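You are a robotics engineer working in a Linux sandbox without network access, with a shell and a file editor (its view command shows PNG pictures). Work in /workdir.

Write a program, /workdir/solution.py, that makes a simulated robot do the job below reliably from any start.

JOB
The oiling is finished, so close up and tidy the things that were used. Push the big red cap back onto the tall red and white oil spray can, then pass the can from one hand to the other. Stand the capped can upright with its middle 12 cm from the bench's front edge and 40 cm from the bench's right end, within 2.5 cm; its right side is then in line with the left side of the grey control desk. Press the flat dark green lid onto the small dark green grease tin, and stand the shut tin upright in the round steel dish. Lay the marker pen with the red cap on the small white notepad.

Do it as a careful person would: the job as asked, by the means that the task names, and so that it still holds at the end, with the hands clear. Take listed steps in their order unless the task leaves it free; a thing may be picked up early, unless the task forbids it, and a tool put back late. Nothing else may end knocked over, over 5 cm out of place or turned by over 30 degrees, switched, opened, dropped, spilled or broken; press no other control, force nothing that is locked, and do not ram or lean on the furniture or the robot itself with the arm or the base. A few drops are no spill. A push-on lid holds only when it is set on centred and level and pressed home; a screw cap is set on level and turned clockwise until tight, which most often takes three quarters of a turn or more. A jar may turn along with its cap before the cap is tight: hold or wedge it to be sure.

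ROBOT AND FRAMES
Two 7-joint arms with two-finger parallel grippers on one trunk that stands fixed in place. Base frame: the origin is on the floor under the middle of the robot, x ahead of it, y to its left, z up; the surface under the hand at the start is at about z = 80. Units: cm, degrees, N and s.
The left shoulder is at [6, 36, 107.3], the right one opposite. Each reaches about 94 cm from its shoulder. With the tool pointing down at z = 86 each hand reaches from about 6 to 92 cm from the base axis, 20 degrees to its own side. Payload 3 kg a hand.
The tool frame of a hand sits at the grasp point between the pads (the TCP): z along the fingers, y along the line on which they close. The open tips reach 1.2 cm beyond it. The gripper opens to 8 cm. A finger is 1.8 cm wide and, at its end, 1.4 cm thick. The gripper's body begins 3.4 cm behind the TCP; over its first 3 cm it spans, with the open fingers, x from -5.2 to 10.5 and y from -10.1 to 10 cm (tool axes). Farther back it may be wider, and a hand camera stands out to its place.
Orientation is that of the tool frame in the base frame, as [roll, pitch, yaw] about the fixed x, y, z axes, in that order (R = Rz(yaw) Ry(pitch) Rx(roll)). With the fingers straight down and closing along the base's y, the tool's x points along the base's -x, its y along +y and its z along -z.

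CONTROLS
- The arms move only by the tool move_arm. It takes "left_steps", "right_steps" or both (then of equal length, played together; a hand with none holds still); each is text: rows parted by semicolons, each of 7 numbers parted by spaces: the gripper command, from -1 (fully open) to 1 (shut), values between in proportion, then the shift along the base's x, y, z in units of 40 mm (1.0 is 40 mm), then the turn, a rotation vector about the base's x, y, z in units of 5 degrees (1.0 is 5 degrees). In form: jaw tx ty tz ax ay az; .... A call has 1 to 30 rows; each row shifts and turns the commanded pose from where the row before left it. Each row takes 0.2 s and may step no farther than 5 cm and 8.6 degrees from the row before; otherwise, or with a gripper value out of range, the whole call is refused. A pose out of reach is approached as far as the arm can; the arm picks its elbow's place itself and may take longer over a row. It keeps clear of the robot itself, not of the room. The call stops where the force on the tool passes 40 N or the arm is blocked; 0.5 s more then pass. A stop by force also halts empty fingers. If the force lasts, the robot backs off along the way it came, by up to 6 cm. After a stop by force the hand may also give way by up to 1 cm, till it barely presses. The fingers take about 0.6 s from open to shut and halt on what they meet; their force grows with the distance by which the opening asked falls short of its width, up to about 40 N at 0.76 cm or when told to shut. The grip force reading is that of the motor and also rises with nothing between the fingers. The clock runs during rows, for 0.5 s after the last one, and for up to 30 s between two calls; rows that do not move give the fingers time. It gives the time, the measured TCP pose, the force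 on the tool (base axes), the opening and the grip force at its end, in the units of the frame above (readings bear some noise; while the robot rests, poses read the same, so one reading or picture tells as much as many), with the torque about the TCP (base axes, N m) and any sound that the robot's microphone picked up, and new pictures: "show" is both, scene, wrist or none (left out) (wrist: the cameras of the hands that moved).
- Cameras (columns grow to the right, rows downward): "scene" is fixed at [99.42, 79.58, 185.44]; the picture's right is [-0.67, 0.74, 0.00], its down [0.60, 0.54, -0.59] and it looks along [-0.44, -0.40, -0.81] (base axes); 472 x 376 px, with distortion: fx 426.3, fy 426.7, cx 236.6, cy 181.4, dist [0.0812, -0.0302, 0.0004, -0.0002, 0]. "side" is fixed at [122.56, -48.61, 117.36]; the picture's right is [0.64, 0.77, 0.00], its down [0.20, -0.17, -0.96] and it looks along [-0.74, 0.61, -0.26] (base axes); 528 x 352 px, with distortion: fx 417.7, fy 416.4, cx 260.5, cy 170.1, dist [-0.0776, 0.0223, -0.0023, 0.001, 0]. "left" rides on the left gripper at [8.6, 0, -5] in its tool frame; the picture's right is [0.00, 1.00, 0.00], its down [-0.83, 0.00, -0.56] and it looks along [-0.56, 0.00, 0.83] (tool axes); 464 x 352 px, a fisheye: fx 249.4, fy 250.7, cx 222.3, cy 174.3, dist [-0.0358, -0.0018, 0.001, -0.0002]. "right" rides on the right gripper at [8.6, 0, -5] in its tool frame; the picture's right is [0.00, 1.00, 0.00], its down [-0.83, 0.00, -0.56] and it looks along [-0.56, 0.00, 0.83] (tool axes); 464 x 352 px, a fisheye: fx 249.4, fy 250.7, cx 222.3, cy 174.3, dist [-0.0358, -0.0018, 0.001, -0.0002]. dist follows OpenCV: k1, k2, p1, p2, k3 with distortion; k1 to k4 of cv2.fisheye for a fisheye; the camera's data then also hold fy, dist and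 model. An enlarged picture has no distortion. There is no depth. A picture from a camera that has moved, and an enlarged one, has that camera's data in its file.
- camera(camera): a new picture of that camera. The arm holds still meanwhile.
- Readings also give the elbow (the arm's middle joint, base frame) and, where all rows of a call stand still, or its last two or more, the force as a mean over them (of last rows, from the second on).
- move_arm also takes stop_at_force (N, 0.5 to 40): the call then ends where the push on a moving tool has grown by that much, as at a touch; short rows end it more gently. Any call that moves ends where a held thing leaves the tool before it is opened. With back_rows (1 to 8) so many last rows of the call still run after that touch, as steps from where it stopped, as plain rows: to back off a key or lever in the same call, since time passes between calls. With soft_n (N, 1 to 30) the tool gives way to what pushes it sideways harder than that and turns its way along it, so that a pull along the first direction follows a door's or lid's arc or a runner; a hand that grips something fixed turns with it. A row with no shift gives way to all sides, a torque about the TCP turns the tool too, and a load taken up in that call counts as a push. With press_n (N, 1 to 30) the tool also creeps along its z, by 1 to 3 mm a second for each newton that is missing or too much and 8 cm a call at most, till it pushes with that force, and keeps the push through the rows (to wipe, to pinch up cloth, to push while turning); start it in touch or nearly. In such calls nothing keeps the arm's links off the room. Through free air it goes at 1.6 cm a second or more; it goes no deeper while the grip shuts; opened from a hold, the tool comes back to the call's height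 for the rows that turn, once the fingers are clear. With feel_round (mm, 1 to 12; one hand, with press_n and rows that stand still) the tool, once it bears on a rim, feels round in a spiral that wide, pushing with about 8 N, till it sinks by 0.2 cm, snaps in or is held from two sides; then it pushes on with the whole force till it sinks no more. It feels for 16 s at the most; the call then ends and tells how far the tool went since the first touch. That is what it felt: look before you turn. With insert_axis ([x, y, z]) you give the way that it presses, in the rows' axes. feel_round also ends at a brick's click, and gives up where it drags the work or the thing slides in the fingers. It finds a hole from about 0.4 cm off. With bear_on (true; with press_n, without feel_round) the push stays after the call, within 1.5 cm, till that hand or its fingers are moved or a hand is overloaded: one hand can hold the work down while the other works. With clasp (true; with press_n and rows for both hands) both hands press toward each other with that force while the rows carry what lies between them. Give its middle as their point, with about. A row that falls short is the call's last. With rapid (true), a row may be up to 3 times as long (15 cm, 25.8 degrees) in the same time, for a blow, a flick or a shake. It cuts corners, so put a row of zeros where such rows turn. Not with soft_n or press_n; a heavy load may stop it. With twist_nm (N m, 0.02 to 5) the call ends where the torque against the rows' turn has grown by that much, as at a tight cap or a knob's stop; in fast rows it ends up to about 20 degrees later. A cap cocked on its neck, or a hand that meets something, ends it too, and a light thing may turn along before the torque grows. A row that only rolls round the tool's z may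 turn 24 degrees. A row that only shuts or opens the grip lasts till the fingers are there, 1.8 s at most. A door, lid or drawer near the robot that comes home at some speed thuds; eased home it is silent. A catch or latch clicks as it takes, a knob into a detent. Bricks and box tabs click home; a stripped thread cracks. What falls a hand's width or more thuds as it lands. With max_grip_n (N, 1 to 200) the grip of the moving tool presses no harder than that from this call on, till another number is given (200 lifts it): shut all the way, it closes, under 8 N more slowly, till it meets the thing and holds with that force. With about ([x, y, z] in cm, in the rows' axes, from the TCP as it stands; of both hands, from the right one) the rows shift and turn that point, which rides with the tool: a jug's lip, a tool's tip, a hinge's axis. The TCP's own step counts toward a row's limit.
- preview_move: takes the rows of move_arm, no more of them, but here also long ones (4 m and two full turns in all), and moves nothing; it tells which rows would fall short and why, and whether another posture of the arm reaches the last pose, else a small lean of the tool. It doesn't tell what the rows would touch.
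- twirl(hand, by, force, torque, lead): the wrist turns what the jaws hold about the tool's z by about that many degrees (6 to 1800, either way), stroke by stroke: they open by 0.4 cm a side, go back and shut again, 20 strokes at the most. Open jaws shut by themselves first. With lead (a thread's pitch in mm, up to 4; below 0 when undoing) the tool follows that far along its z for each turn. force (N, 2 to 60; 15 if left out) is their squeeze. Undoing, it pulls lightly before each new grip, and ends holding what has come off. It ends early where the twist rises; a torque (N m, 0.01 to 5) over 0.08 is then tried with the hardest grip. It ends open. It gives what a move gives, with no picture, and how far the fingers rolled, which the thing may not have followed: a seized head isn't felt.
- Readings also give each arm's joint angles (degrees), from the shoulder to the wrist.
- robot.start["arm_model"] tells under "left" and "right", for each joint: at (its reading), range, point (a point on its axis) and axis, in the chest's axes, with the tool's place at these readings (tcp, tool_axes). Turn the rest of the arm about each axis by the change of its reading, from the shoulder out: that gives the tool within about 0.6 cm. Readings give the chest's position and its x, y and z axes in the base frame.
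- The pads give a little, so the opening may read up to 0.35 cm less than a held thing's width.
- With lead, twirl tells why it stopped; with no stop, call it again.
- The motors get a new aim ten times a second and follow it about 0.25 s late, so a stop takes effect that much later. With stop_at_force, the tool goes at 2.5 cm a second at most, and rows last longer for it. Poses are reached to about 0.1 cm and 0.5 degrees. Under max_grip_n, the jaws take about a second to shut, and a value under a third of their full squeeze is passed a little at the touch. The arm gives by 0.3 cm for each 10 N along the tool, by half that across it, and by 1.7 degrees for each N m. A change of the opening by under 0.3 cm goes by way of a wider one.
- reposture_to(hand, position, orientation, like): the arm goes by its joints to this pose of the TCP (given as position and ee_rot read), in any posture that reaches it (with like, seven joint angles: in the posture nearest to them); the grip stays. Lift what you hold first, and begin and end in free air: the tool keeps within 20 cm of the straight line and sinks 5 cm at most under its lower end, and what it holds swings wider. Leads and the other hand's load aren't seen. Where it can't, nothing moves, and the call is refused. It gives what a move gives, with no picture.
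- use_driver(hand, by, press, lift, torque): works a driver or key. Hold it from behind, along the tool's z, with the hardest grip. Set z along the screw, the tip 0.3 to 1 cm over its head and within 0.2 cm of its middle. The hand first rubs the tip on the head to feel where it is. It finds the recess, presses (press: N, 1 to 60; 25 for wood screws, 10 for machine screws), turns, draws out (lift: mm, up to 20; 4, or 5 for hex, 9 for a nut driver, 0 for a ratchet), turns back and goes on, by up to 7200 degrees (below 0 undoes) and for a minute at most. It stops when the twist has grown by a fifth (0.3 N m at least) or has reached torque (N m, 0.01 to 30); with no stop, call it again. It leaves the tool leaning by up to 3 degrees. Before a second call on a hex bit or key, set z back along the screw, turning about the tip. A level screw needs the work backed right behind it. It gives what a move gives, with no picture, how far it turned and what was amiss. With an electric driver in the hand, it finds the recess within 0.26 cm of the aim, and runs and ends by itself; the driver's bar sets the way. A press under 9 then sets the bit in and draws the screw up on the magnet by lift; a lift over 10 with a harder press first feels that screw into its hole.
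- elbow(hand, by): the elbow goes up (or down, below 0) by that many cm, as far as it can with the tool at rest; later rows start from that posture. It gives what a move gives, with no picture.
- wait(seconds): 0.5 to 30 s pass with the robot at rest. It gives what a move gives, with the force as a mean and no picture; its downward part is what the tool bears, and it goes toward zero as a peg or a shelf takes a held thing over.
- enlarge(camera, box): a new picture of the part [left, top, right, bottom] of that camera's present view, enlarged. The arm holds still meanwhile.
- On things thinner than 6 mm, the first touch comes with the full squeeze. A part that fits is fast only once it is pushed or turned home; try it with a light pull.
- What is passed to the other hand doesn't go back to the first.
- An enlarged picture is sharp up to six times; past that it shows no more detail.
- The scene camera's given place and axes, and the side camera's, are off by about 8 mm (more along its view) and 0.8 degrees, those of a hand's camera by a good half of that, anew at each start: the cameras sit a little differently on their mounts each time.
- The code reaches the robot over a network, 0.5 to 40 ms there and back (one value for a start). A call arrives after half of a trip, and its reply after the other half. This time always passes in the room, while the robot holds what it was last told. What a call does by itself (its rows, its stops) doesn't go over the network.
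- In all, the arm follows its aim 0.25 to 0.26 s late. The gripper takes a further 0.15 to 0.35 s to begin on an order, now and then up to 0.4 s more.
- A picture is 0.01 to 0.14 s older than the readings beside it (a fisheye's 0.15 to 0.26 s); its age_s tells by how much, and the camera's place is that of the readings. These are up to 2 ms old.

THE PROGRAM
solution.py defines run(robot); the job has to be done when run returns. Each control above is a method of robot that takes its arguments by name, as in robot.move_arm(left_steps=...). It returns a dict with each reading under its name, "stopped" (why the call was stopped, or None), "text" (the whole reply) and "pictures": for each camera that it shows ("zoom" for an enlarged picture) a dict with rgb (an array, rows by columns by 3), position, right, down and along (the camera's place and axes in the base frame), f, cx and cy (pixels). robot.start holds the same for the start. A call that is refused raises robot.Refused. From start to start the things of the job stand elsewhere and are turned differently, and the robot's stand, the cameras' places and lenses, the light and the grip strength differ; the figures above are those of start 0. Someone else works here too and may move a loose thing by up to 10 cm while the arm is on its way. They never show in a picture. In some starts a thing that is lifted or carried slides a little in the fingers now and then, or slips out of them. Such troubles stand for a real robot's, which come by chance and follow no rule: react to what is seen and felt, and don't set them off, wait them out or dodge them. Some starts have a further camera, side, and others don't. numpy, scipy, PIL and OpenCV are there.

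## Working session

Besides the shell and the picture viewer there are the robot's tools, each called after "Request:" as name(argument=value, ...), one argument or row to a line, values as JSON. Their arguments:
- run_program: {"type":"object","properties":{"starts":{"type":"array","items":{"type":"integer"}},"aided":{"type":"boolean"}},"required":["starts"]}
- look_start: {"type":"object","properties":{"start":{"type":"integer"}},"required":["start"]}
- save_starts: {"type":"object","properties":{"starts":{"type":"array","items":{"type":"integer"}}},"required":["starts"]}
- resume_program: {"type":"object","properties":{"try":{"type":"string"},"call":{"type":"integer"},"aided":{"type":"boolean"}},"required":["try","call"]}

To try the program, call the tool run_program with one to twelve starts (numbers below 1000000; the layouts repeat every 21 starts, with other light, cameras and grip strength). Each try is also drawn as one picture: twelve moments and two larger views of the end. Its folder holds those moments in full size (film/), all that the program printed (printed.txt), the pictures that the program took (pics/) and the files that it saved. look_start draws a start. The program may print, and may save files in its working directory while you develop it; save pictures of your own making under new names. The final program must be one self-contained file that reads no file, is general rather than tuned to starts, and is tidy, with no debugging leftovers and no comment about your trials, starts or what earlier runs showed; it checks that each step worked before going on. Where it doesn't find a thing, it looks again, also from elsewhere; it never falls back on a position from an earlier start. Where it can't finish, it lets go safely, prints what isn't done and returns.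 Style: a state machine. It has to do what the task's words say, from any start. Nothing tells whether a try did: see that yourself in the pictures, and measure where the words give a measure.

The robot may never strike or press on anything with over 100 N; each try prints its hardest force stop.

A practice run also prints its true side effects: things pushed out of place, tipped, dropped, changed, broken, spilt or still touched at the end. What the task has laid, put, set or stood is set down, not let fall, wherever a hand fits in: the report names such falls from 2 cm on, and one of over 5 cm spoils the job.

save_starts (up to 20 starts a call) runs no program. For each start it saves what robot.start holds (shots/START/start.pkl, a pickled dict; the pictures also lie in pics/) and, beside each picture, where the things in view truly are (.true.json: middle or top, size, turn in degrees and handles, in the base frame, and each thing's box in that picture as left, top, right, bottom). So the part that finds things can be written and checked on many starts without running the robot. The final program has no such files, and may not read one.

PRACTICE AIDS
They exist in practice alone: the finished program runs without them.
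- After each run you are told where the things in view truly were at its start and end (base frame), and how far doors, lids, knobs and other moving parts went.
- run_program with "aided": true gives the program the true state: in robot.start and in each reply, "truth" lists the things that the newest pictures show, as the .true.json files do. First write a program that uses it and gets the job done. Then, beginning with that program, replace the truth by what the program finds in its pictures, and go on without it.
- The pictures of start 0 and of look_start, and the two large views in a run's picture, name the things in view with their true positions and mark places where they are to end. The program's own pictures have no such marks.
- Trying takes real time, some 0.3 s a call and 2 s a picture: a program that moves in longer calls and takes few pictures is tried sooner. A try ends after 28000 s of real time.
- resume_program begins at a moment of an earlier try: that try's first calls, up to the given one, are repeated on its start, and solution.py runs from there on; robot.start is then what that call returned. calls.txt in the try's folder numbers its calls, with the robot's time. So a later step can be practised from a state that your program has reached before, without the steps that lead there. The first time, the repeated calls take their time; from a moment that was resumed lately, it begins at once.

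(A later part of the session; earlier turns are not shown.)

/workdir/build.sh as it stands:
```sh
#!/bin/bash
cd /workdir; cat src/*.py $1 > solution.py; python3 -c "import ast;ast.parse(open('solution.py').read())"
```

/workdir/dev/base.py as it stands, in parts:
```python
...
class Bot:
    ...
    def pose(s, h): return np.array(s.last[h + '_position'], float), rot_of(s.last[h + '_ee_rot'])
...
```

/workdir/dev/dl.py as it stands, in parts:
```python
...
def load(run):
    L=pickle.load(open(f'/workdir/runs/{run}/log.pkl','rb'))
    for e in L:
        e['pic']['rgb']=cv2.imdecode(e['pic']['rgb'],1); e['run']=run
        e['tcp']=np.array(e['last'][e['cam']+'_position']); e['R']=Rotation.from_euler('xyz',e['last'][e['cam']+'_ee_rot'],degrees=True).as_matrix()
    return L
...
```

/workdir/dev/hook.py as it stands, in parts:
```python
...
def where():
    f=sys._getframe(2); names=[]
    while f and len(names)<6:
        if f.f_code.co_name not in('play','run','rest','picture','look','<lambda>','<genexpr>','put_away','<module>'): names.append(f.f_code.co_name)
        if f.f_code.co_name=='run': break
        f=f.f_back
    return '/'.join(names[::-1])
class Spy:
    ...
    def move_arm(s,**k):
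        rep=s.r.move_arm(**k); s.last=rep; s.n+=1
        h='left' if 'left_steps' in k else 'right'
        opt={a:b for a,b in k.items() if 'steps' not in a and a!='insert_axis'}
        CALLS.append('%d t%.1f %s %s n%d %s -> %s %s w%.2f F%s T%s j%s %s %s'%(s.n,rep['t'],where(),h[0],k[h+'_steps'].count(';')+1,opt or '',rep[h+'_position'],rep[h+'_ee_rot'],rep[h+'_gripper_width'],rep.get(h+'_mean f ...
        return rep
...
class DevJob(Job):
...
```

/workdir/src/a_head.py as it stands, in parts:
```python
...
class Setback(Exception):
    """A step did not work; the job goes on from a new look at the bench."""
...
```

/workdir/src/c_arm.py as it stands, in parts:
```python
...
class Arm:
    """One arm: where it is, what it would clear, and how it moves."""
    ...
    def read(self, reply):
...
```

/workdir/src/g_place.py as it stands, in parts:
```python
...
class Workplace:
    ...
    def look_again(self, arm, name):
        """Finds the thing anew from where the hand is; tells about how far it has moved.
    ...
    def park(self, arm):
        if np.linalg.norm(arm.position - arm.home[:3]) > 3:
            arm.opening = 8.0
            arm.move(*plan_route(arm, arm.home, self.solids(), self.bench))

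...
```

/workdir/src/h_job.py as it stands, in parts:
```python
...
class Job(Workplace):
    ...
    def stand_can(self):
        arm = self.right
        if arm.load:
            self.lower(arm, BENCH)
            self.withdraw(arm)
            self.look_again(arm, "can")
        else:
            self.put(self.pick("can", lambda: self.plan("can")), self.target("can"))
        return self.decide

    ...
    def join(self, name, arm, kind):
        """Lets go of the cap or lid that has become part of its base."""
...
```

```bash
cd /workdir && grep -l leant runs/034*/trace.txt; for s in 0 3 7 15 16 20; do echo == $s; grep -E "shut_tin/(pick/close|seat_lid/press|join/let)|offset|route lid|held err" runs/034_start$s/trace.txt | grep -v -E "cap_can|pass_can|stow|lay_pen" | sed -E 's/ j\[[^]]*\]//; s/ T\[[^]]*\]//' | cut -c1-210; done; awk '$1>=92 && $1<=104' runs/034_start7/trace.txt | sed -E 's/ T\[[^]]*\]//' | cut -c1-420
```

```text
== 0
141 t226.6 shut_tin/pick/close/set_opening r n1  -> [67.13, -7.04, 81.61] [-179.7, -15.9, -150.1] w4.57 F[-0.14, -0.05, 0.22]  
141   route lid 1.1s (67 -7 h0.0) (67 -7 h0.0) (67 -7 h2.1) (67 -7 h2.1) (67 -7 h11.1) (68 -6 h11.1) (68 -6 h12.6) (69 -3 h12.6) (69 -3 h11.1) (70 0 h11.1) (70 0 h7.1) (70 1 h7.1) (70 1 h7.1) (68 5 h7.1) (68 5 
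145 pic right shut_tin/bring/look_again held err [ 0.37 -0.14 -0.71] tilt 4 true off [-0.1 -0.1]
148 pic right shut_tin/seat_lid held err [ 0.39 -0.13 -0.73] tilt 4 true off [-0.2  0. ]
148   offset [ 0.13 -0.18]
154 t242.7 shut_tin/seat_lid/press_on/move r n2  -> [67.92, 5.49, 89.14] [180.0, -16.1, 165.2] w4.45 F[0.6, 0.5, -0.8]  
156 pic right shut_tin/seat_lid/look_again held err [ 0.4  -0.11 -0.03] tilt 0 true off [-0.2  0.1]
159 pic right shut_tin/seat_lid held err [ 0.36 -0.03  0.03] tilt 0 true off [-0.2  0. ]
159   offset [-0.2   0.04]
168 t253.0 shut_tin/seat_lid/press_on r n8 {'press_n': 6} -> [67.8, 5.61, 86.56] [179.9, -15.9, 165.2] w4.45 F[-0.84, -0.15, 3.99]  
169 t255.1 shut_tin/seat_lid/press_on r n8 {'press_n': 12} -> [67.82, 5.61, 86.43] [179.9, -15.9, 165.2] w4.45 F[-2.16, -0.79, 10.74]  {'heard': 'snap'}
170 t256.6 shut_tin/join/let_go/set_opening r n1  -> [67.83, 5.61, 86.38] [179.9, -15.8, 165.2] w6.25 F[0.15, 0.06, 0.3]  
== 3
137 t215.2 shut_tin/pick/close/set_opening r n1  -> [67.04, -11.99, 81.51] [-179.7, -16.1, 119.9] w4.61 F[-0.13, -0.26, -0.07]  
137   route lid 1.8s (67 -12 h0.0) (67 -12 h0.0) (67 -12 h2.2) (67 -11 h2.2) (67 -11 h14.2) (66 -7 h14.2) (66 -7 h14.2) (69 -4 h14.2) (69 -4 h7.2) (69 -3 h7.2) (69 -3 h7.2) (70 1 h7.2) (70 1 h6.8)
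141 pic right shut_tin/bring/look_again held err [-0.06  0.04  0.02] tilt 0 true off [ 0.4 -0.2]
144 pic right shut_tin/seat_lid held err [-0.06 -0.02  0.02] tilt 0 true off [0.2 0. ]
144   offset [ 0.19 -0.04]
157 t238.3 shut_tin/seat_lid/press_on r n8 {'press_n': 6} -> [70.87, 0.72, 85.92] [179.9, -15.9, 165.8] w4.61 F[-1.13, -0.95, 5.43]  
158 t240.4 shut_tin/seat_lid/press_on r n8 {'press_n': 12} -> [70.89, 0.75, 85.81] [179.9, -15.7, 165.8] w4.61 F[-1.39, -0.88, 10.62]  {'heard': 'snap'}
159 t241.9 shut_tin/join/let_go/set_opening r n1  -> [70.88, 0.75, 85.81] [179.9, -15.9, 165.8] w6.30 F[0.11, 0.09, 0.24]  
== 7
130 t208.8 shut_tin/pick/close/set_opening r n1  -> [72.17, -6.89, 81.57] [179.8, -16.0, -149.6] w4.58 F[0.18, -0.01, 0.2]  
130   route lid 1.2s (72 -7 h0.0) (72 -7 h0.0) (72 -7 h2.1) (72 -6 h2.1) (72 -6 h3.1) (73 -6 h3.1) (73 -6 h14.1) (74 -2 h14.1) (74 -2 h15.6) (76 4 h15.6) (76 4 h9.6) (76 4 h9.6) (76 4 h6.7)
136 pic right shut_tin/bring/look_again held err [ 0.09 -0.02  0.06] tilt 0 true off [-0.3  0. ]
139 pic right shut_tin/seat_lid held err [ 0.06 -0.05  0.12] tilt 0 true off [-0.2  0. ]
139   offset [-0.16 -0.03]
152 t235.3 shut_tin/seat_lid/press_on r n8 {'press_n': 6} -> [75.68, 3.99, 85.9] [180.0, -16.0, -29.9] w4.58 F[-0.67, -1.01, 5.61]  
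153 t237.4 shut_tin/seat_lid/press_on r n8 {'press_n': 12} -> [75.69, 4.0, 85.87] [-179.8, -16.1, -30.0] w4.58 F[-2.36, -2.31, 10.81]  
154 t239.5 shut_tin/seat_lid/press_on r n8 {'press_n': 18} -> [75.7, 4.01, 85.77] [-179.9, -16.2, -30.0] w4.58 F[-2.4, -2.66, 16.96]  {'heard': 'snap'}
155 t241.4 shut_tin/join/let_go/set_opening r n1  -> [75.67, 4.02, 85.77] [180.0, -16.2, -29.9] w6.30 F[0.28, 0.06, 0.2]  
== 15
111 t173.6 shut_tin/pick/close/set_opening l n1  -> [72.06, -6.9, 81.52] [-179.8, -15.9, -134.7] w4.58 F[0.1, -0.21, -0.02]  
111   route lid 1.2s (72 -7 h0.0) (72 -7 h0.0) (72 -7 h1.2) (72 -5 h1.2) (72 -5 h12.7) (73 2 h12.7) (73 2 h11.2) (73 3 h11.2) (73 3 h7.2) (74 12 h7.2) (74 12 h6.8)
115 pic left shut_tin/bring/look_again held err [-0.16 -0.09  0.01] tilt 0 true off [ 0.1 -0.1]
118 pic left shut_tin/seat_lid held err [-0.16 -0.09  0.  ] tilt 0 true off [0.1 0.1]
118   offset [0.09 0.08]
131 t195.9 shut_tin/seat_lid/press_on l n8 {'press_n': 6} -> [74.49, 11.5, 85.92] [-179.9, -15.9, -149.9] w4.58 F[-0.77, -0.22, 5.67]  
132 t198.0 shut_tin/seat_lid/press_on l n8 {'press_n': 12} -> [74.49, 11.47, 85.81] [-179.8, -15.9, -149.9] w4.58 F[-1.77, -0.52, 10.87]  {'heard': 'snap'}
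133 t199.9 shut_tin/join/let_go/set_opening l n1  -> [74.48, 11.49, 85.82] [-179.8, -15.9, -149.9] w6.27 F[0.09, 0.12, -0.03]  
== 16
162 t291.2 shut_tin/pick/close/set_opening r n1  -> [76.94, -6.91, 81.46] [179.9, 15.8, -60.0] w4.56 F[0.02, -0.08, 0.07]  
162   route lid 1.4s (77 -7 h0.0) (77 -7 h0.0) (77 -7 h14.2) (77 -5 h14.2) (77 -5 h15.7) (76 -1 h15.7) (76 -1 h15.7) (77 1 h15.7) (77 1 h17.2) (77 2 h17.2) (77 2 h18.7) (78 5 h18.7) (78 5 h17.2) (78 6 h17.2) (7
167 pic right shut_tin/bring/look_again held err [-0.08  0.   -0.02] tilt 0 true off [ 0.4 -0.2]
170 pic right shut_tin/seat_lid held err [-0.09 -0.08  0.01] tilt 0 true off [ 0.4 -0.1]
170   offset [ 0.44 -0.12]
179 t317.6 shut_tin/seat_lid/press_on r n8 {'press_n': 6} -> [75.5, 11.3, 86.47] [179.8, 16.0, -165.0] w4.56 F[-0.69, 0.82, 5.9]  
180 t319.7 shut_tin/seat_lid/press_on r n8 {'press_n': 12} -> [75.53, 11.31, 86.45] [-180.0, 16.1, -164.9] w4.56 F[-1.81, 0.08, 10.77]  
181 t321.9 shut_tin/seat_lid/press_on r n8 {'press_n': 18} -> [75.58, 11.35, 86.43] [-179.8, 16.3, -164.9] w4.56 F[-2.3, -1.47, 16.97]  
182 t324.0 shut_tin/seat_lid/press_on r n8 {'press_n': 26} -> [75.63, 11.39, 86.34] [-179.6, 16.6, -164.8] w4.61 F[-3.46, -2.42, 24.43]  
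183 t324.9 shut_tin/seat_lid/press_on/move r n2  -> [75.38, 11.07, 86.75] [179.3, 15.4, -165.0] w4.61 F[0.5, 0.7, -0.5]  
184 t325.6 shut_tin/seat_lid/press_on/move r n1  -> [75.47, 11.38, 88.47] [-179.6, 15.7, -164.7] w4.61 F[0.9, -0.2, -0.4]  
186 pic right shut_tin/seat_lid/look_again held err [-0.06 -0.08 -0.02] tilt 2 true off [-0.1 -0.2]
189 pic right shut_tin/seat_lid held err [-0.16  0.    0.  ] tilt 2 true off [0.1 0. ]
189   offset [-0.07 -0.08]
199 t336.8 shut_tin/seat_lid/press_on r n8 {'press_n': 6} -> [75.33, 11.05, 86.45] [-180.0, 16.1, -164.8] w4.61 F[-0.26, -0.44, 5.4]  
200 t339.0 shut_tin/seat_lid/press_on r n8 {'press_n': 12} -> [75.41, 11.13, 86.45] [179.8, 16.3, -164.8] w4.61 F[-1.22, -0.8, 11.04]  
201 t341.1 shut_tin/seat_lid/press_on r n8 {'press_n': 18} -> [75.38, 11.12, 85.66] [179.9, 16.5, -164.8] w4.61 F[-0.95, -0.81, 14.14]  {'heard': 'snap'}
202 t342.6 shut_tin/join/let_go/set_opening r n1  -> [75.39, 11.11, 85.67] [179.9, 16.5, -164.8] w6.27 F[-0.19, 0.04, 0.22]  
== 20
109 t172.3 shut_tin/pick/close/set_opening l n1  -> [72.13, -1.89, 81.62] [-179.9, -16.1, -135.1] w4.57 F[-0.17, 0.09, 0.09]  
109   route lid 1.5s (72 -2 h0.0) (72 -2 h0.0) (72 -2 h1.1) (72 0 h1.1) (72 0 h12.6) (73 4 h12.6) (73 4 h12.6) (72 9 h12.6) (72 9 h11.1) (72 10 h11.1) (72 10 h7.1) (75 16 h7.1) (75 16 h6.7)
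113 pic left shut_tin/bring/look_again held err [-0.1   0.01 -0.02] tilt 0 true off [-0.1  0.2]
116 pic left shut_tin/seat_lid held err [-0.1  -0.02  0.01] tilt 0 true off [0. 0.]
116   offset [ 0.05 -0.04]
127 t193.7 shut_tin/seat_lid/press_on l n8 {'press_n': 6} -> [74.77, 15.82, 86.01] [-179.7, -15.9, -179.9] w4.57 F[-0.43, 0.1, 3.66]  
128 t195.8 shut_tin/seat_lid/press_on l n8 {'press_n': 12} -> [74.78, 15.82, 85.92] [-179.8, -15.8, -179.8] w4.57 F[-3.08, 0.21, 10.68]  {'heard': 'snap'}
129 t197.4 shut_tin/join/let_go/set_opening l n1  -> [74.79, 15.82, 85.92] [-179.8, -15.8, -179.8] w6.31 F[0.08, -0.12, 0.3]  
92 t144.2 stand_can/withdraw/move r n5  -> [61.3, -12.4, 88.19] [61.7, -89.7, -151.4] w8.00 F[-0.4, 0.8, -0.2] j[5, 40, -2, 113, 93, 90, 27]  
93 t145.7 stand_can/withdraw/move r n5  -> [61.35, -20.33, 102.24] [135.3, -89.8, 134.8] w8.00 F[0.9, 0.2, 0.6] j[-1, 22, -5, 119, 87, 95, 39]  
94 t146.4 stand_can/look_again r n1  -> [61.37, -20.33, 102.24] [96.6, -89.8, 173.5] w8.00 F[-0.06, -0.33, 0.1] j[-1, 22, -5, 119, 87, 95, 39]  
95 pic right stand_can/look_again
95   seen can [-0.06 -0.11] missing []
96 t150.7 shut_tin/pick/travel/move r n24  -> [64.53, -16.4, 112.92] [179.0, -57.9, 154.3] w6.88 F[-0.5, 0.5, 0.0] j[5, 59, 1, 26, 43, 139, 54]  {'right hand out of reach, approached as far as the arm can': 'row 15 (row 15: the arm is stretched; short by 0.4 cm and 5.0 degrees)'}
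97 t151.3 shut_tin/pick/travel/move r n14  -> [64.52, -16.41, 112.87] [179.0, -58.1, 154.4] w6.88 F[-0.1, 0.5, -0.3] j[5, 59, 2, 26, 43, 139, 54]  {'right hand out of reach, approached as far as the arm can': 'row 1 (row 1: the arm is stretched; short by 0.5 cm and 6.0 degrees)'}
98 t152.2 shut_tin/pick/travel/move r n24  -> [64.48, -16.4, 112.86] [179.3, -57.6, 154.4] w6.88 F[0.6, 0.4, 0.2] j[5, 60, 2, 24, 42, 140, 55]  {'right hand out of reach, approached as far as the arm can': 'row 1 (row 1: the arm is stretched; short by 0.5 cm and 6.0 degrees)'}
99 t153.0 shut_tin/pick/travel/move r n24  -> [64.43, -16.42, 112.87] [179.5, -57.7, 154.4] w6.88 F[0.8, -0.3, -0.5] j[5, 60, 3, 25, 42, 140, 55]  {'right hand out of reach, approached as far as the arm can': 'row 1 (row 1: the arm is stretched; short by 0.5 cm and 6.0 degrees)'}
100 t153.7 draw_back/draw_back/halt l n1  -> [42.04, 45.92, 109.95] [179.4, -0.2, 179.8] w8.00 F[-0.1, 0.18, 0.06] j[-15, -32, 0, 146, -1, 66, -15]  
101 t154.4 draw_back/draw_back/halt r n1  -> [64.43, -16.41, 112.87] [179.5, -57.7, 154.4] w6.88 F[-0.02, 0.02, -0.29] j[5, 60, 3, 25, 42, 140, 55]  
102 t156.0 survey/look_round/travel/move r n12  -> [64.18, -17.28, 112.85] [179.5, -55.8, 156.8] w7.98 F[0.2, -0.2, -0.5] j[5, 59, 4, 25, 38, 140, 51]  {'right hand out of reach, approached as far as the arm can': 'row 3 (row 3: the arm is stretched; short by 0.7 cm and 3.0 degrees)'}
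103 t157.1 survey/look_round/travel/move r n9  -> [63.94, -18.15, 112.68] [179.8, -54.2, 159.1] w7.98 F[1.1, 0.8, -0.4] j[5, 58, 3, 25, 34, 141, 47]  {'right hand out of reach, approached as far as the arm can': 'row 1 (row 1: the arm is stretched; short by 0.7 cm and 3.0 degrees)'}
104 t160.4 survey/look_round/travel/move r n9  -> [62.8, -31.05, 113.31] [-179.9, -26.0, -150.0] w7.98 F[0.3, 0.8, 0.0] j[-20, 22, 36, 81, -19, 106, -14]  
```

```bash
cd /workdir && cat > dev/ed.py <<'EOF'
def sub(f,a,b):
    p='/workdir/src/'+f; s=open(p).read(); assert s.count(a)==1,(f,a,s.count(a)); open(p,'w').write(s.replace(a,b))
EOF
cat > /tmp/e17.py <<'EOF'
exec(open('/workdir/dev/ed.py').read())
sub('h_job.py','''            self.look_again(arm, "can")
        else:''','''            self.look_again(arm, "can")
            self.park(arm)
        else:''')
EOF
python3 /tmp/e17.py; cat > dev/inject.py <<'EOF'

# ======================= fault injection (development only) =======================
import random
INJECT=dict(lid=3)      # drops per thing, each at a random share of its route
_mv=Spy.move_arm
_play=Arm.play
def _inj_play(arm,steps,**o):
    s=arm.robot
    if not hasattr(s,'due'): s.rnd=random.Random(time.time_ns()); s.due=dict(INJECT)
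    w=where()
    if arm.load and not o and 'travel' in w and 'put_back' not in w and s.due.get(arm.load.name) and len(steps)>6:
        n=arm.load.name; s.due[n]-=1; i=s.rnd.randint(len(steps)//4,len(steps)-1); h=arm.side
        rows=[[1.0,*(st[:3]/4),*(st[3:]/5)] for st in steps]; rows=(rows+[[1.0]+[0]*6]*3)[:i+3]; rows=[list(r) for r in rows]
        for r in rows[i:]: r[0]=max(-1,1-(arm.width+0.8)/4)
        rows+=[[1.0]+[0]*6]*4; k=max(0,len(rows)-24)
        for part in [rows[a:min(a+24,k)] for a in range(0,k,24)]+[rows[k:]]:
            rep=arm.read(s.move_arm(**{h+'_steps':'; '.join(' '.join('%.4f'%v for v in r) for r in part)}))
        arm.aim=arm.position,arm.axes; z=arm.position[2]-arm.load.pose[2]; arm.load=None
        print('   inject',n,'call',s.n,'at',rep[h+'_position'],'h %.1f'%z)
        raise Setback('injected drop')
    return _play(arm,steps,**o)
Arm.play=_inj_play
_lr=DevJob.look_round
def _look_round(s):
    try: _lr(s)
    finally:
        for n in INJECT:
            if n in TRUTH and s.robot.n>40: print('      ',n,TRUTH[n]['centre'],'tilt',TRUTH[n]['tilt'])
DevJob.look_round=_look_round
EOF
./build.sh "dev/hook.py dev/inject.py"
```

```text
(no output)
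```

```bash
cd /workdir; ls; ls dev dev/old; wc -l src/*; cat dev/inject.py; cat build.sh
```

```text
build.sh
dev
pics
runs
shots
solution.py
src
start0
dev:
R.pkl
a.png
armfit.py
b.png
ba.py
base.py
canfit.py
capfit.py
cstat.py
dl.py
ed.py
evalfind.py
evclose.py
evround.py
exp1.py
fingfit.py
hook.py
hook_aided.py
inject.py
kin.py
lay.py
layouts.pkl
layouts.py
lg.py
m2.py
mont.py
offl.py
old
pv.py
rp.py
sim.py
sub.py
t1.py
t2.py
t3.py
tab.py
tr.sh
unused.py
vl.py

dev/old:
solution_013.py
solution_v7_plain.py
src1
src2
src3
src4
src5
src6
src7
   58 src/a_head.py
  164 src/b_world.py
  226 src/c_arm.py
  242 src/d_plan.py
  143 src/e_view.py
  224 src/f_find.py
  248 src/g_place.py
  342 src/h_job.py
 1647 total

# ======================= fault injection (development only) =======================
import random
INJECT=dict(lid=3)      # drops per thing, each at a random share of its route
_mv=Spy.move_arm
_play=Arm.play
def _inj_play(arm,steps,**o):
    s=arm.robot
    if not hasattr(s,'due'): s.rnd=random.Random(time.time_ns()); s.due=dict(INJECT)
    w=where()
    if arm.load and not o and 'travel' in w and 'put_back' not in w and s.due.get(arm.load.name) and len(steps)>6:
        n=arm.load.name; s.due[n]-=1; i=s.rnd.randint(len(steps)//4,len(steps)-1); h=arm.side
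        rows=[[1.0,*(st[:3]/4),*(st[3:]/5)] for st in steps]; rows=(rows+[[1.0]+[0]*6]*3)[:i+3]; rows=[list(r) for r in rows]
        for r in rows[i:]: r[0]=max(-1,1-(arm.width+0.8)/4)
        rows+=[[1.0]+[0]*6]*4; k=max(0,len(rows)-24)
        for part in [rows[a:min(a+24,k)] for a in range(0,k,24)]+[rows[k:]]:
            rep=arm.read(s.move_arm(**{h+'_steps':'; '.join(' '.join('%.4f'%v for v in r) for r in part)}))
        arm.aim=arm.position,arm.axes; z=arm.position[2]-arm.load.pose[2]; arm.load=None
        print('   inject',n,'call',s.n,'at',rep[h+'_position'],'h %.1f'%z)
        raise Setback('injected drop')
    return _play(arm,steps,**o)
Arm.play=_inj_play
_lr=DevJob.look_round
def _look_round(s):
    try: _lr(s)
    finally:
        for n in INJECT:
            if n in TRUTH and s.robot.n>40: print('      ',n,TRUTH[n]['centre'],'tilt',TRUTH[n]['tilt'])
DevJob.look_round=_look_round
#!/bin/bash
cd /workdir; cat src/*.py $1 > solution.py; python3 -c "import ast;ast.parse(open('solution.py').read())"
```

```bash
cd /workdir; cat src/a_head.py src/b_world.py src/c_arm.py
```

```text
"""Caps the oil can, passes it on and stands it; shuts the grease tin and
stands it in the dish; lays the marker pen on the notepad.

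Lengths are in cm, angles in degrees, forces in N.  A pose of a hand is
[x, y, z, yaw, pitch]: at yaw 0 and pitch 0 the fingers point down and close
along the base's y; pitch turns the hand about the closing line, which thus
always stays level.
"""
import math
from dataclasses import dataclass, replace

import cv2
import numpy as np
from scipy.spatial.transform import Rotation

BENCH = 80.0                    # height of the bench top
CAN_PLACE = (12.0, 40.0)        # from the bench's front edge and right end
WORK_DEPTH = 28.0               # the equipment begins this far from the front edge
WORK_LENGTH = 105.0
UP = np.array([0.0, 0.0, 1.0])
CAMERA_PLACE = np.array([8.6, 0.0, -5.03])      # in the tool frame
CAMERA_LOOK = np.array([-0.562, 0.0, 0.827])


class Setback(Exception):
    """A step did not work; the job goes on from a new look at the bench."""


def heading(yaw):
    """The level unit vector of that yaw."""
    return np.array([math.cos(math.radians(yaw)), math.sin(math.radians(yaw)), 0.0])


def wrapped(angle, period=360.0):
    return (angle + period / 2) % period - period / 2


def unit(v):
    return v / (np.linalg.norm(v, axis=-1, keepdims=True) + 1e-12)


def ramp(value, low, high):
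    return np.clip((value - low) / (high - low), 0, 1)


def tool_axes(poses):
    turn = Rotation.from_euler("yz", np.asarray(poses)[..., [4, 3]], degrees=True)
    return turn.as_matrix() @ np.diag([-1.0, 1.0, -1.0])


def raised(pose, by):
    return pose + [0.0, 0.0, by, 0.0, 0.0]


def at_height(pose, z):
    return raised(pose, z - pose[2])


# --------------------------------------------------------------- the things

@dataclass(frozen=True)
class Solid:
    """An upright prism whose plan is a rectangle with a rounded border; a hollow one is a bowl."""
    x: float
    y: float
    yaw: float
    half_length: float
    half_width: float
    border: float
    top: float
    hollow: bool = False

    def distance(self, points):
        c, s, _ = heading(self.yaw)
        dx, dy = points[..., 0] - self.x, points[..., 1] - self.y
        u = np.abs(c * dx + s * dy) - self.half_length
        v = np.abs(c * dy - s * dx) - self.half_width
        aside = outside(u, v) - self.border
        if self.hollow:
            aside = np.maximum(aside, -aside - 0.3 - DISH_FLARE * np.maximum(self.top - points[..., 2], 0))
        return outside(aside, points[..., 2] - self.top)


def outside(a, b):
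    """Signed distance from the quadrant a < 0, b < 0."""
    return np.hypot(np.maximum(a, 0), np.maximum(b, 0)) + np.minimum(np.maximum(a, b), 0)


@dataclass(frozen=True)
class Kind:
    radius: float
    length: float               # along its axis
    grip: float = 0.0           # how far over its foot it is picked up when it stands upright

    @property
    def squat(self):
        return self.length < 4 * self.radius

    @property
    def turn_grip(self):
        """How far from its foot it is held to be stood up."""
        return self.length - 1.0 if self.squat else 9.5


KINDS = {
    "can": Kind(3.3, 16.2), "capped can": Kind(3.3, 17.6, 15.2), "cap": Kind(3.3, 4.55, 2.1),
    "tin": Kind(2.25, 5.0, 2.6), "shut tin": Kind(2.35, 5.25, 4.8), "lid": Kind(2.35, 0.9, 1.38),
    "pen": Kind(0.9, 13.5), "dish": Kind(7.5, 4.2), "pad": Kind(3.8, 12.7),
}
PAD_THICKNESS = 0.8
DISH_FLOOR = 1.4
DISH_FLARE = 0.43               # how its wall leans outward


@dataclass(frozen=True)
class Thing:
    """Where a thing is: its middle, what it rests on, and how it is turned.  Lying, its top points along yaw."""
    kind: str
    x: float
    y: float
    yaw: float = 0.0
    lying: bool = False
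    upturned: bool = False
    floor: float = BENCH

    @property
    def size(self):
        return KINDS[self.kind]

    @property
    def xy(self):
        return np.array([self.x, self.y])

    @property
    def height(self):
        if self.kind == "pad":
            return PAD_THICKNESS
        return 2 * self.size.radius if self.lying else self.size.length

    @property
    def grip(self):
        """How far over its floor the TCP holds it."""
        if self.lying:
            return self.size.radius + 0.65
        return self.size.length - 1.2 if self.upturned else self.size.grip

    @property
    def toppled(self):
        return self.upturned or (self.lying and self.kind not in ("pen", "pad"))

    @property
    def perched(self):
        """Whether it is a cap or lid that rests on its base."""
        return self.kind in ("cap", "lid") and self.floor > BENCH + 3

    def at(self, xy, **changes):
        return replace(self, x=float(xy[0]), y=float(xy[1]), **changes)

    def gap(self, xy):
        return float(np.linalg.norm(self.xy - np.asarray(xy)[:2]))

    def is_like(self, other):
        """Whether it rests as the other does, and about there."""
        return (self.lying, self.upturned) == (other.lying, other.upturned) and self.gap(other.xy) < 1.2

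    def turn_from(self, other):
        """By how much it lies turned against the other, whichever way round."""
        return wrapped(self.yaw - other.yaw, 180) if self.lying else 0.0

    def pointing_as(self, known):
        """The ends of a squat thing look alike, so one that still lies there is taken to point as it did."""
        if self.size.squat and self.lying and known.lying and self.gap(known.xy) < 4:
            return replace(self, yaw=known.yaw + self.turn_from(known))
        return self

    def solid(self):
        top, radius = self.floor + self.height, self.size.radius
        if self.lying:
            return Solid(self.x, self.y, self.yaw, self.size.length / 2, radius, 0.0, top)
        return Solid(self.x, self.y, 0.0, 0.0, 0.0, radius, top, self.kind == "dish")

    def footprint(self, margin=0.0):
        """Points round its foot."""
        solid = self.solid()
        along, across = heading(solid.yaw), heading(solid.yaw + 90)
        turn = np.linspace(0, 2 * np.pi, 24, endpoint=False)[:, None]
        c, s = np.cos(turn), np.sin(turn)
        u = np.clip(1.42 * c, -1, 1) * solid.half_length + c * (solid.border + margin)
        v = np.clip(1.42 * s, -1, 1) * solid.half_width + s * (solid.border + margin)
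        return np.array([self.x, self.y, self.floor]) + u * along + v * across

    def hull(self, margin):
        foot = self.footprint(margin)
        return np.vstack([foot - margin * UP, foot + (self.height + margin) * UP])


@dataclass(frozen=True)
class Bench:
    """The front right corner of the bench, and the way that leads inward from its front edge."""
    x: float
    y: float
    yaw: float

    def to_base(self, depth, length):
        return (np.array([self.x, self.y]) + np.multiply.outer(depth, heading(self.yaw)[:2])
                + np.multiply.outer(length, heading(self.yaw + 90)[:2]))

    def to_bench(self, xy):
        offset = np.asarray(xy)[..., :2] - [self.x, self.y]
        return offset @ heading(self.yaw)[:2], offset @ heading(self.yaw + 90)[:2]

    def block(self, depths, lengths, height):
        x, y = self.to_base(np.mean(depths), np.mean(lengths))
        return Solid(x, y, self.yaw, np.ptp(depths) / 2, np.ptp(lengths) / 2, 0.0, BENCH + height)

    def equipment(self):
        """Bounds of the trays, terminals, cables and machines behind the work area."""
        return [self.block((29.5, 80), (-5, 45), 1.8), self.block((35, 80), (-5, 45), 3.4),
                self.block((31, 80), (45, 160), 5.2), self.block((33, 80), (66, 86), 8.5),
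                self.block((37, 80), (34, 160), 8.0), self.block((42, 80), (-5, 160), 34.0)]


# ----------------------------------------------------------------- the arms

def box_points(xs, ys, zs, step=2.2):
    """Points on the faces of a box, as balls [x, y, z, radius] of no size."""
    ticks = [np.linspace(a, b, math.ceil((b - a) / step) + 1) for a, b in (xs, ys, zs)]
    grid = np.stack(np.meshgrid(*ticks), -1).reshape(-1, 3)
    on_face = ((grid == grid.min(0)) | (grid == grid.max(0))).any(1)
    return np.pad(grid[on_face], ((0, 0), (0, 1)))


HAND_BALLS = np.vstack([
    box_points((-3.2, 3.2), (-10.1, 10.1), (-9.0, -3.4), 2.9),
    box_points((-5.2, -4.2), (-4.0, 4.0), (-9.0, -3.6), 2.9),
    box_points((5.0, 10.5), (-2.5, 2.5), (-8.0, -3.6), 2.9),
    [[0, 0, -back, 5.0] for back in (12, 16, 20, 23)],
    [[-4.6, side, -13, 2.6] for side in (-4.6, 4.6)],
])
FOREARM_BALLS = np.array([      # inward along the wrist's hinge, back toward the elbow, radius
    [-2, 0, 5.4], [1.5, 0, 5.4], [5.5, 0, 5.6], [9, 0, 5.7], [9, 7, 4.5], [7, 15, 5.0], [1, 24, 6.5]])


def finger_balls(opening):
    """The fingers, and their tips once more where they are about to grip."""
    return np.array([[0, side * (opening / 2 + out), z, radius] for side in (-1, 1)
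                     for out, z, radius in ((0.7, 0.5, 0.8), (1.0, -1.0, 1.0), (1.5, -2.6, 1.2), (0.0, 0.5, 0.6))])


class Linkage:
    """The kinematics of an arm, for many postures at once."""

    def __init__(self, start, side):
        model, chest = start["arm_model"][side], np.array(start["chest position"])
        frame = np.array(start["chest axes"])
        self.angles = np.radians(model["at"])
        self.limits = np.radians(model["range"])
        self.points = np.array(model["point"]) @ frame + chest
        self.axes = unit(np.array(model["axis"]) @ frame)
        self.tcp = np.array(model["tcp"]) @ frame + chest
        self.tool = (np.array(model["tool_axes"]) @ frame).T

    def forward(self, joints):
        turn, shift = np.tile(np.eye(3), (len(joints), 1, 1)), np.zeros((len(joints), 3))
        points, axes = [], []
        for point, axis, angle in zip(self.points, self.axes, (joints - self.angles).T):
            points.append(turn @ point + shift)
            axes.append(turn @ axis)
            turn = turn @ Rotation.from_rotvec(angle[:, None] * axis).as_matrix()
            shift = points[-1] - turn @ point
        return turn @ self.tcp + shift, turn @ self.tool, np.stack(points, 1), np.stack(axes, 1)

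    def follow(self, joints, poses, rounds):
        """Joint angles that come nearer to the poses, and by how many cm they still miss."""
        wanted = tool_axes(poses)
        for left in range(rounds, -1, -1):
            tcp, tool, points, axes = self.forward(joints)
            twist = Rotation.from_matrix(wanted @ tool.transpose(0, 2, 1)).as_rotvec()
            error = np.hstack([(poses[:, :3] - tcp) / 30, twist])
            if not left:
                return joints, 30 * np.linalg.norm(error, axis=1)
            effect = np.concatenate([np.cross(axes, tcp[:, None] - points) / 30, axes], 2)
            damped = effect.transpose(0, 2, 1) @ effect + 1e-3 * np.eye(6)
            step = (effect @ np.linalg.solve(damped, error[..., None]))[..., 0]
            step /= np.maximum(1, np.abs(step).max(1, keepdims=True) / 0.6)
            joints = np.clip(joints + step, *self.limits.T)

    def slack(self, joints):
        """Degrees left to the nearest joint stop, or to a stretched elbow."""
        to_stop = np.minimum(joints - self.limits[:, 0], self.limits[:, 1] - joints).min(1)
        return np.minimum(np.degrees(to_stop), np.degrees(joints[:, 3]) - 36)

    def forearm_balls(self, joints, outward):
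        _, _, points, axes = self.forward(joints)
        elbow, wrist, hinge = points[:, 3], points[:, 5], -outward * axes[:, 5]
        back = unit(elbow - wrist)
        return wrist[:, None] + FOREARM_BALLS[:, :2] @ np.stack([hinge, back], 1), FOREARM_BALLS[:, 2]


class Arm:
    """One arm: where it is, what it would clear, and how it moves."""

    def __init__(self, robot, side):
        self.robot, self.side = robot, side
        self.outward = 1.0 if side == "left" else -1.0
        self.linkage = Linkage(robot.start, side)
        self.yaws = -self.outward * np.arange(-90.0, 226.0, 15.0)
        self.home = np.array([42.0, self.outward * 46, BENCH + 30, 0.0, 0.0])
        self.camera_shift = np.zeros(3)
        self.opening = 8.0
        self.load = None
        self.snapped = False
        self.missed_aims = []
        self.pose = np.zeros(5)
        self.read(robot.start)
        self.aim = self.position, self.axes

    def read(self, reply):
        self.position = np.array(reply[self.side + "_position"], float)
        self.axes = Rotation.from_euler("xyz", reply[self.side + "_ee_rot"], degrees=True).as_matrix()
        self.joints = np.radians(reply[self.side + "_joint angles"])
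        self.width = reply[self.side + "_gripper_width"]
        self.force = np.array(reply.get(self.side + "_mean force", reply[self.side + "_wrist_force"]))
        self.snapped |= "snap" in str(reply.get("heard"))
        yaw = math.degrees(math.atan2(-self.axes[0, 1], self.axes[1, 1]))
        pitch = math.degrees(math.atan2(self.axes[2, 0], -self.axes[2, 2]))
        self.pose = np.r_[self.position, self.pose[3] + wrapped(yaw - self.pose[3]), pitch]
        return reply

    def survey(self, poses, solids, opening=8.0, load=None):
        """For poses of any shape: the room round the arm, and its joints' slack.  A load needs half the room."""
        flat = poses.reshape(-1, 5)
        joints = np.tile(self.joints, (len(flat), 1))
        for part in (0.2, 0.4, 0.6, 0.8):
            joints, _ = self.linkage.follow(joints, self.pose + part * (flat - self.pose), 1)
        joints, miss = self.linkage.follow(joints, flat, 5)
        slack = np.where(miss < 0.3, self.linkage.slack(joints), -20 - miss)

        def in_base(points):
            return flat[:, None, :3] + points @ tool_axes(flat).transpose(0, 2, 1)

        balls = np.vstack([HAND_BALLS, finger_balls(opening)])
        forearm, forearm_radii = self.linkage.forearm_balls(joints, self.outward)
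        centres, radii = np.hstack([forearm, in_base(balls[:, :3])]), np.r_[forearm_radii, balls[:, 3]]
        body = len(forearm_radii) + len(HAND_BALLS)
        rooms = [(centres[:, :body, 2] - radii[:body]).min(1) - BENCH]
        rooms += [(solid.distance(centres) - radii).min(1) for solid in solids]
        if load:
            foot = in_base(load.foot())
            rooms += [2 * solid.distance(foot).min(1) for solid in solids]
        return np.min(rooms, 0).reshape(poses.shape[:-1]), slack.reshape(poses.shape[:-1])

    def play(self, steps, **options):
        """Plays rows [shift in cm, turn in degrees] from the last aim; returns the last reply."""
        jaw = 1 - self.opening / 4
        rows = [" ".join(f"{v:.5f}" for v in (jaw, *step[:3] / 4, *step[3:] / 5)) for step in steps]
        for first in range(0, len(rows), 24):           # under half a turn a call, so that the yaw can be followed
            text = "; ".join(rows[first:first + 24])
            reply = self.read(self.robot.move_arm(**{self.side + "_steps": text}, **options))
            if reply["stopped"]:
                break
        position, axes = self.aim
        for step in steps:
            position, axes = position + step[:3], Rotation.from_rotvec(step[3:], degrees=True).as_matrix() @ axes
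        self.aim = (self.position, self.axes) if reply["stopped"] or "press_n" in options else (position, axes)
        if self.load and self.width < self.load.width - 1.0:
            lost, self.load = self.load, None
            raise Setback(f"the {lost.name} slipped out of the {self.side} hand")
        return reply

    def rest(self, rows, **options):
        return self.play(np.zeros((rows, 6)), **options)

    def halt(self):
        self.rest(1)
        self.aim = self.position, self.axes

    def steps(self, poses, pace):
        """Rows that lead straight from pose to pose, with a halt at each corner."""
        steps, before, axes = [], np.r_[self.aim[0], self.pose[3:]], self.aim[1]
        lean = Rotation.from_matrix(tool_axes(before) @ axes.T).as_rotvec(degrees=True)
        if np.linalg.norm(lean) > 1.5:
            count = math.ceil(np.linalg.norm(lean) / 7.0)
            steps, axes = [np.r_[0, 0, 0, lean / count]] * count + [np.zeros(6)], tool_axes(before)
        for pose in poses:
            change = pose - before
            if steps and np.abs(change).max() < 0.05:
                continue
            count = math.ceil(max(np.linalg.norm(change[:3]) / pace, np.linalg.norm(change[3:]) / 7.0, 1))
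            for after in tool_axes(np.linspace(before, pose, count + 1)[1:]):
                steps.append(np.r_[change[:3] / count, Rotation.from_matrix(after @ axes.T).as_rotvec(degrees=True)])
                axes = after
            steps.append(np.zeros(6))
            before = pose
        return np.array(steps[:-1])

    def error(self, pose):
        turn = Rotation.from_matrix(tool_axes(pose) @ self.axes.T).as_rotvec(degrees=True)
        return np.r_[pose[:3] - self.position, turn]

    def move(self, *poses, pace=4.0):
        """Goes through the poses in free air."""
        for _ in range(3):
            steps = self.steps(poses, min(pace, 2.0) if self.load else pace)
            stopped = self.play(steps)["stopped"]
            error, poses = self.error(poses[-1]), poses[-1:]
            if stopped or (np.linalg.norm(error[:3]) < 0.4 and np.linalg.norm(error[3:]) < 1.5):
                break
            self.aim = self.position, self.axes
        if stopped or np.linalg.norm(error[:3]) > 3:
            self.missed_aims.append(poses[-1])
            raise Setback(f"the {self.side} arm fell short of its aim: {stopped or 'out of reach'}")

    def settle(self, pose, within):
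        """Takes out the little by which the arm stays off its aim."""
        for _ in range(4):
            error = self.error(pose)
            if np.linalg.norm(error[:3]) < within and np.linalg.norm(error[3:]) < 0.7:
                break
            self.play([0.7 * error])

    def feel(self, shift, force, pace=0.5):
        """Shifts slowly; tells whether it met something on the way."""
        count = max(1, math.ceil(np.linalg.norm(shift) / pace))
        return bool(self.play(np.tile(np.r_[shift / count, 0, 0, 0], (count, 1)), stop_at_force=force)["stopped"])

    def descend(self, pose):
        """Goes down to the pose, on guard against anything that has been put in the way."""
        self.move(at_height(pose, self.position[2]))
        if self.feel((pose[2] - self.position[2]) * UP, 5.0):
            self.missed_aims.append(pose)
            raise Setback(f"the {self.side} hand met something on its way down")

    def creep(self, pose, pace, force):
        """Sinks to the pose in short steps, steering onto the plumb line through it, till it meets that force."""
        self.rest(2)
        idle = self.force[2]
        for _ in range(math.ceil((self.position[2] - pose[2]) / pace) + 3):
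            error = self.error(pose)
            if self.force[2] > idle + force or error[2] > -0.1:
                break
            self.play([np.r_[0.8 * error[:2], -pace, 0, 0, 0]])

    def set_opening(self, opening):
        self.opening = opening
        self.rest(1)
```

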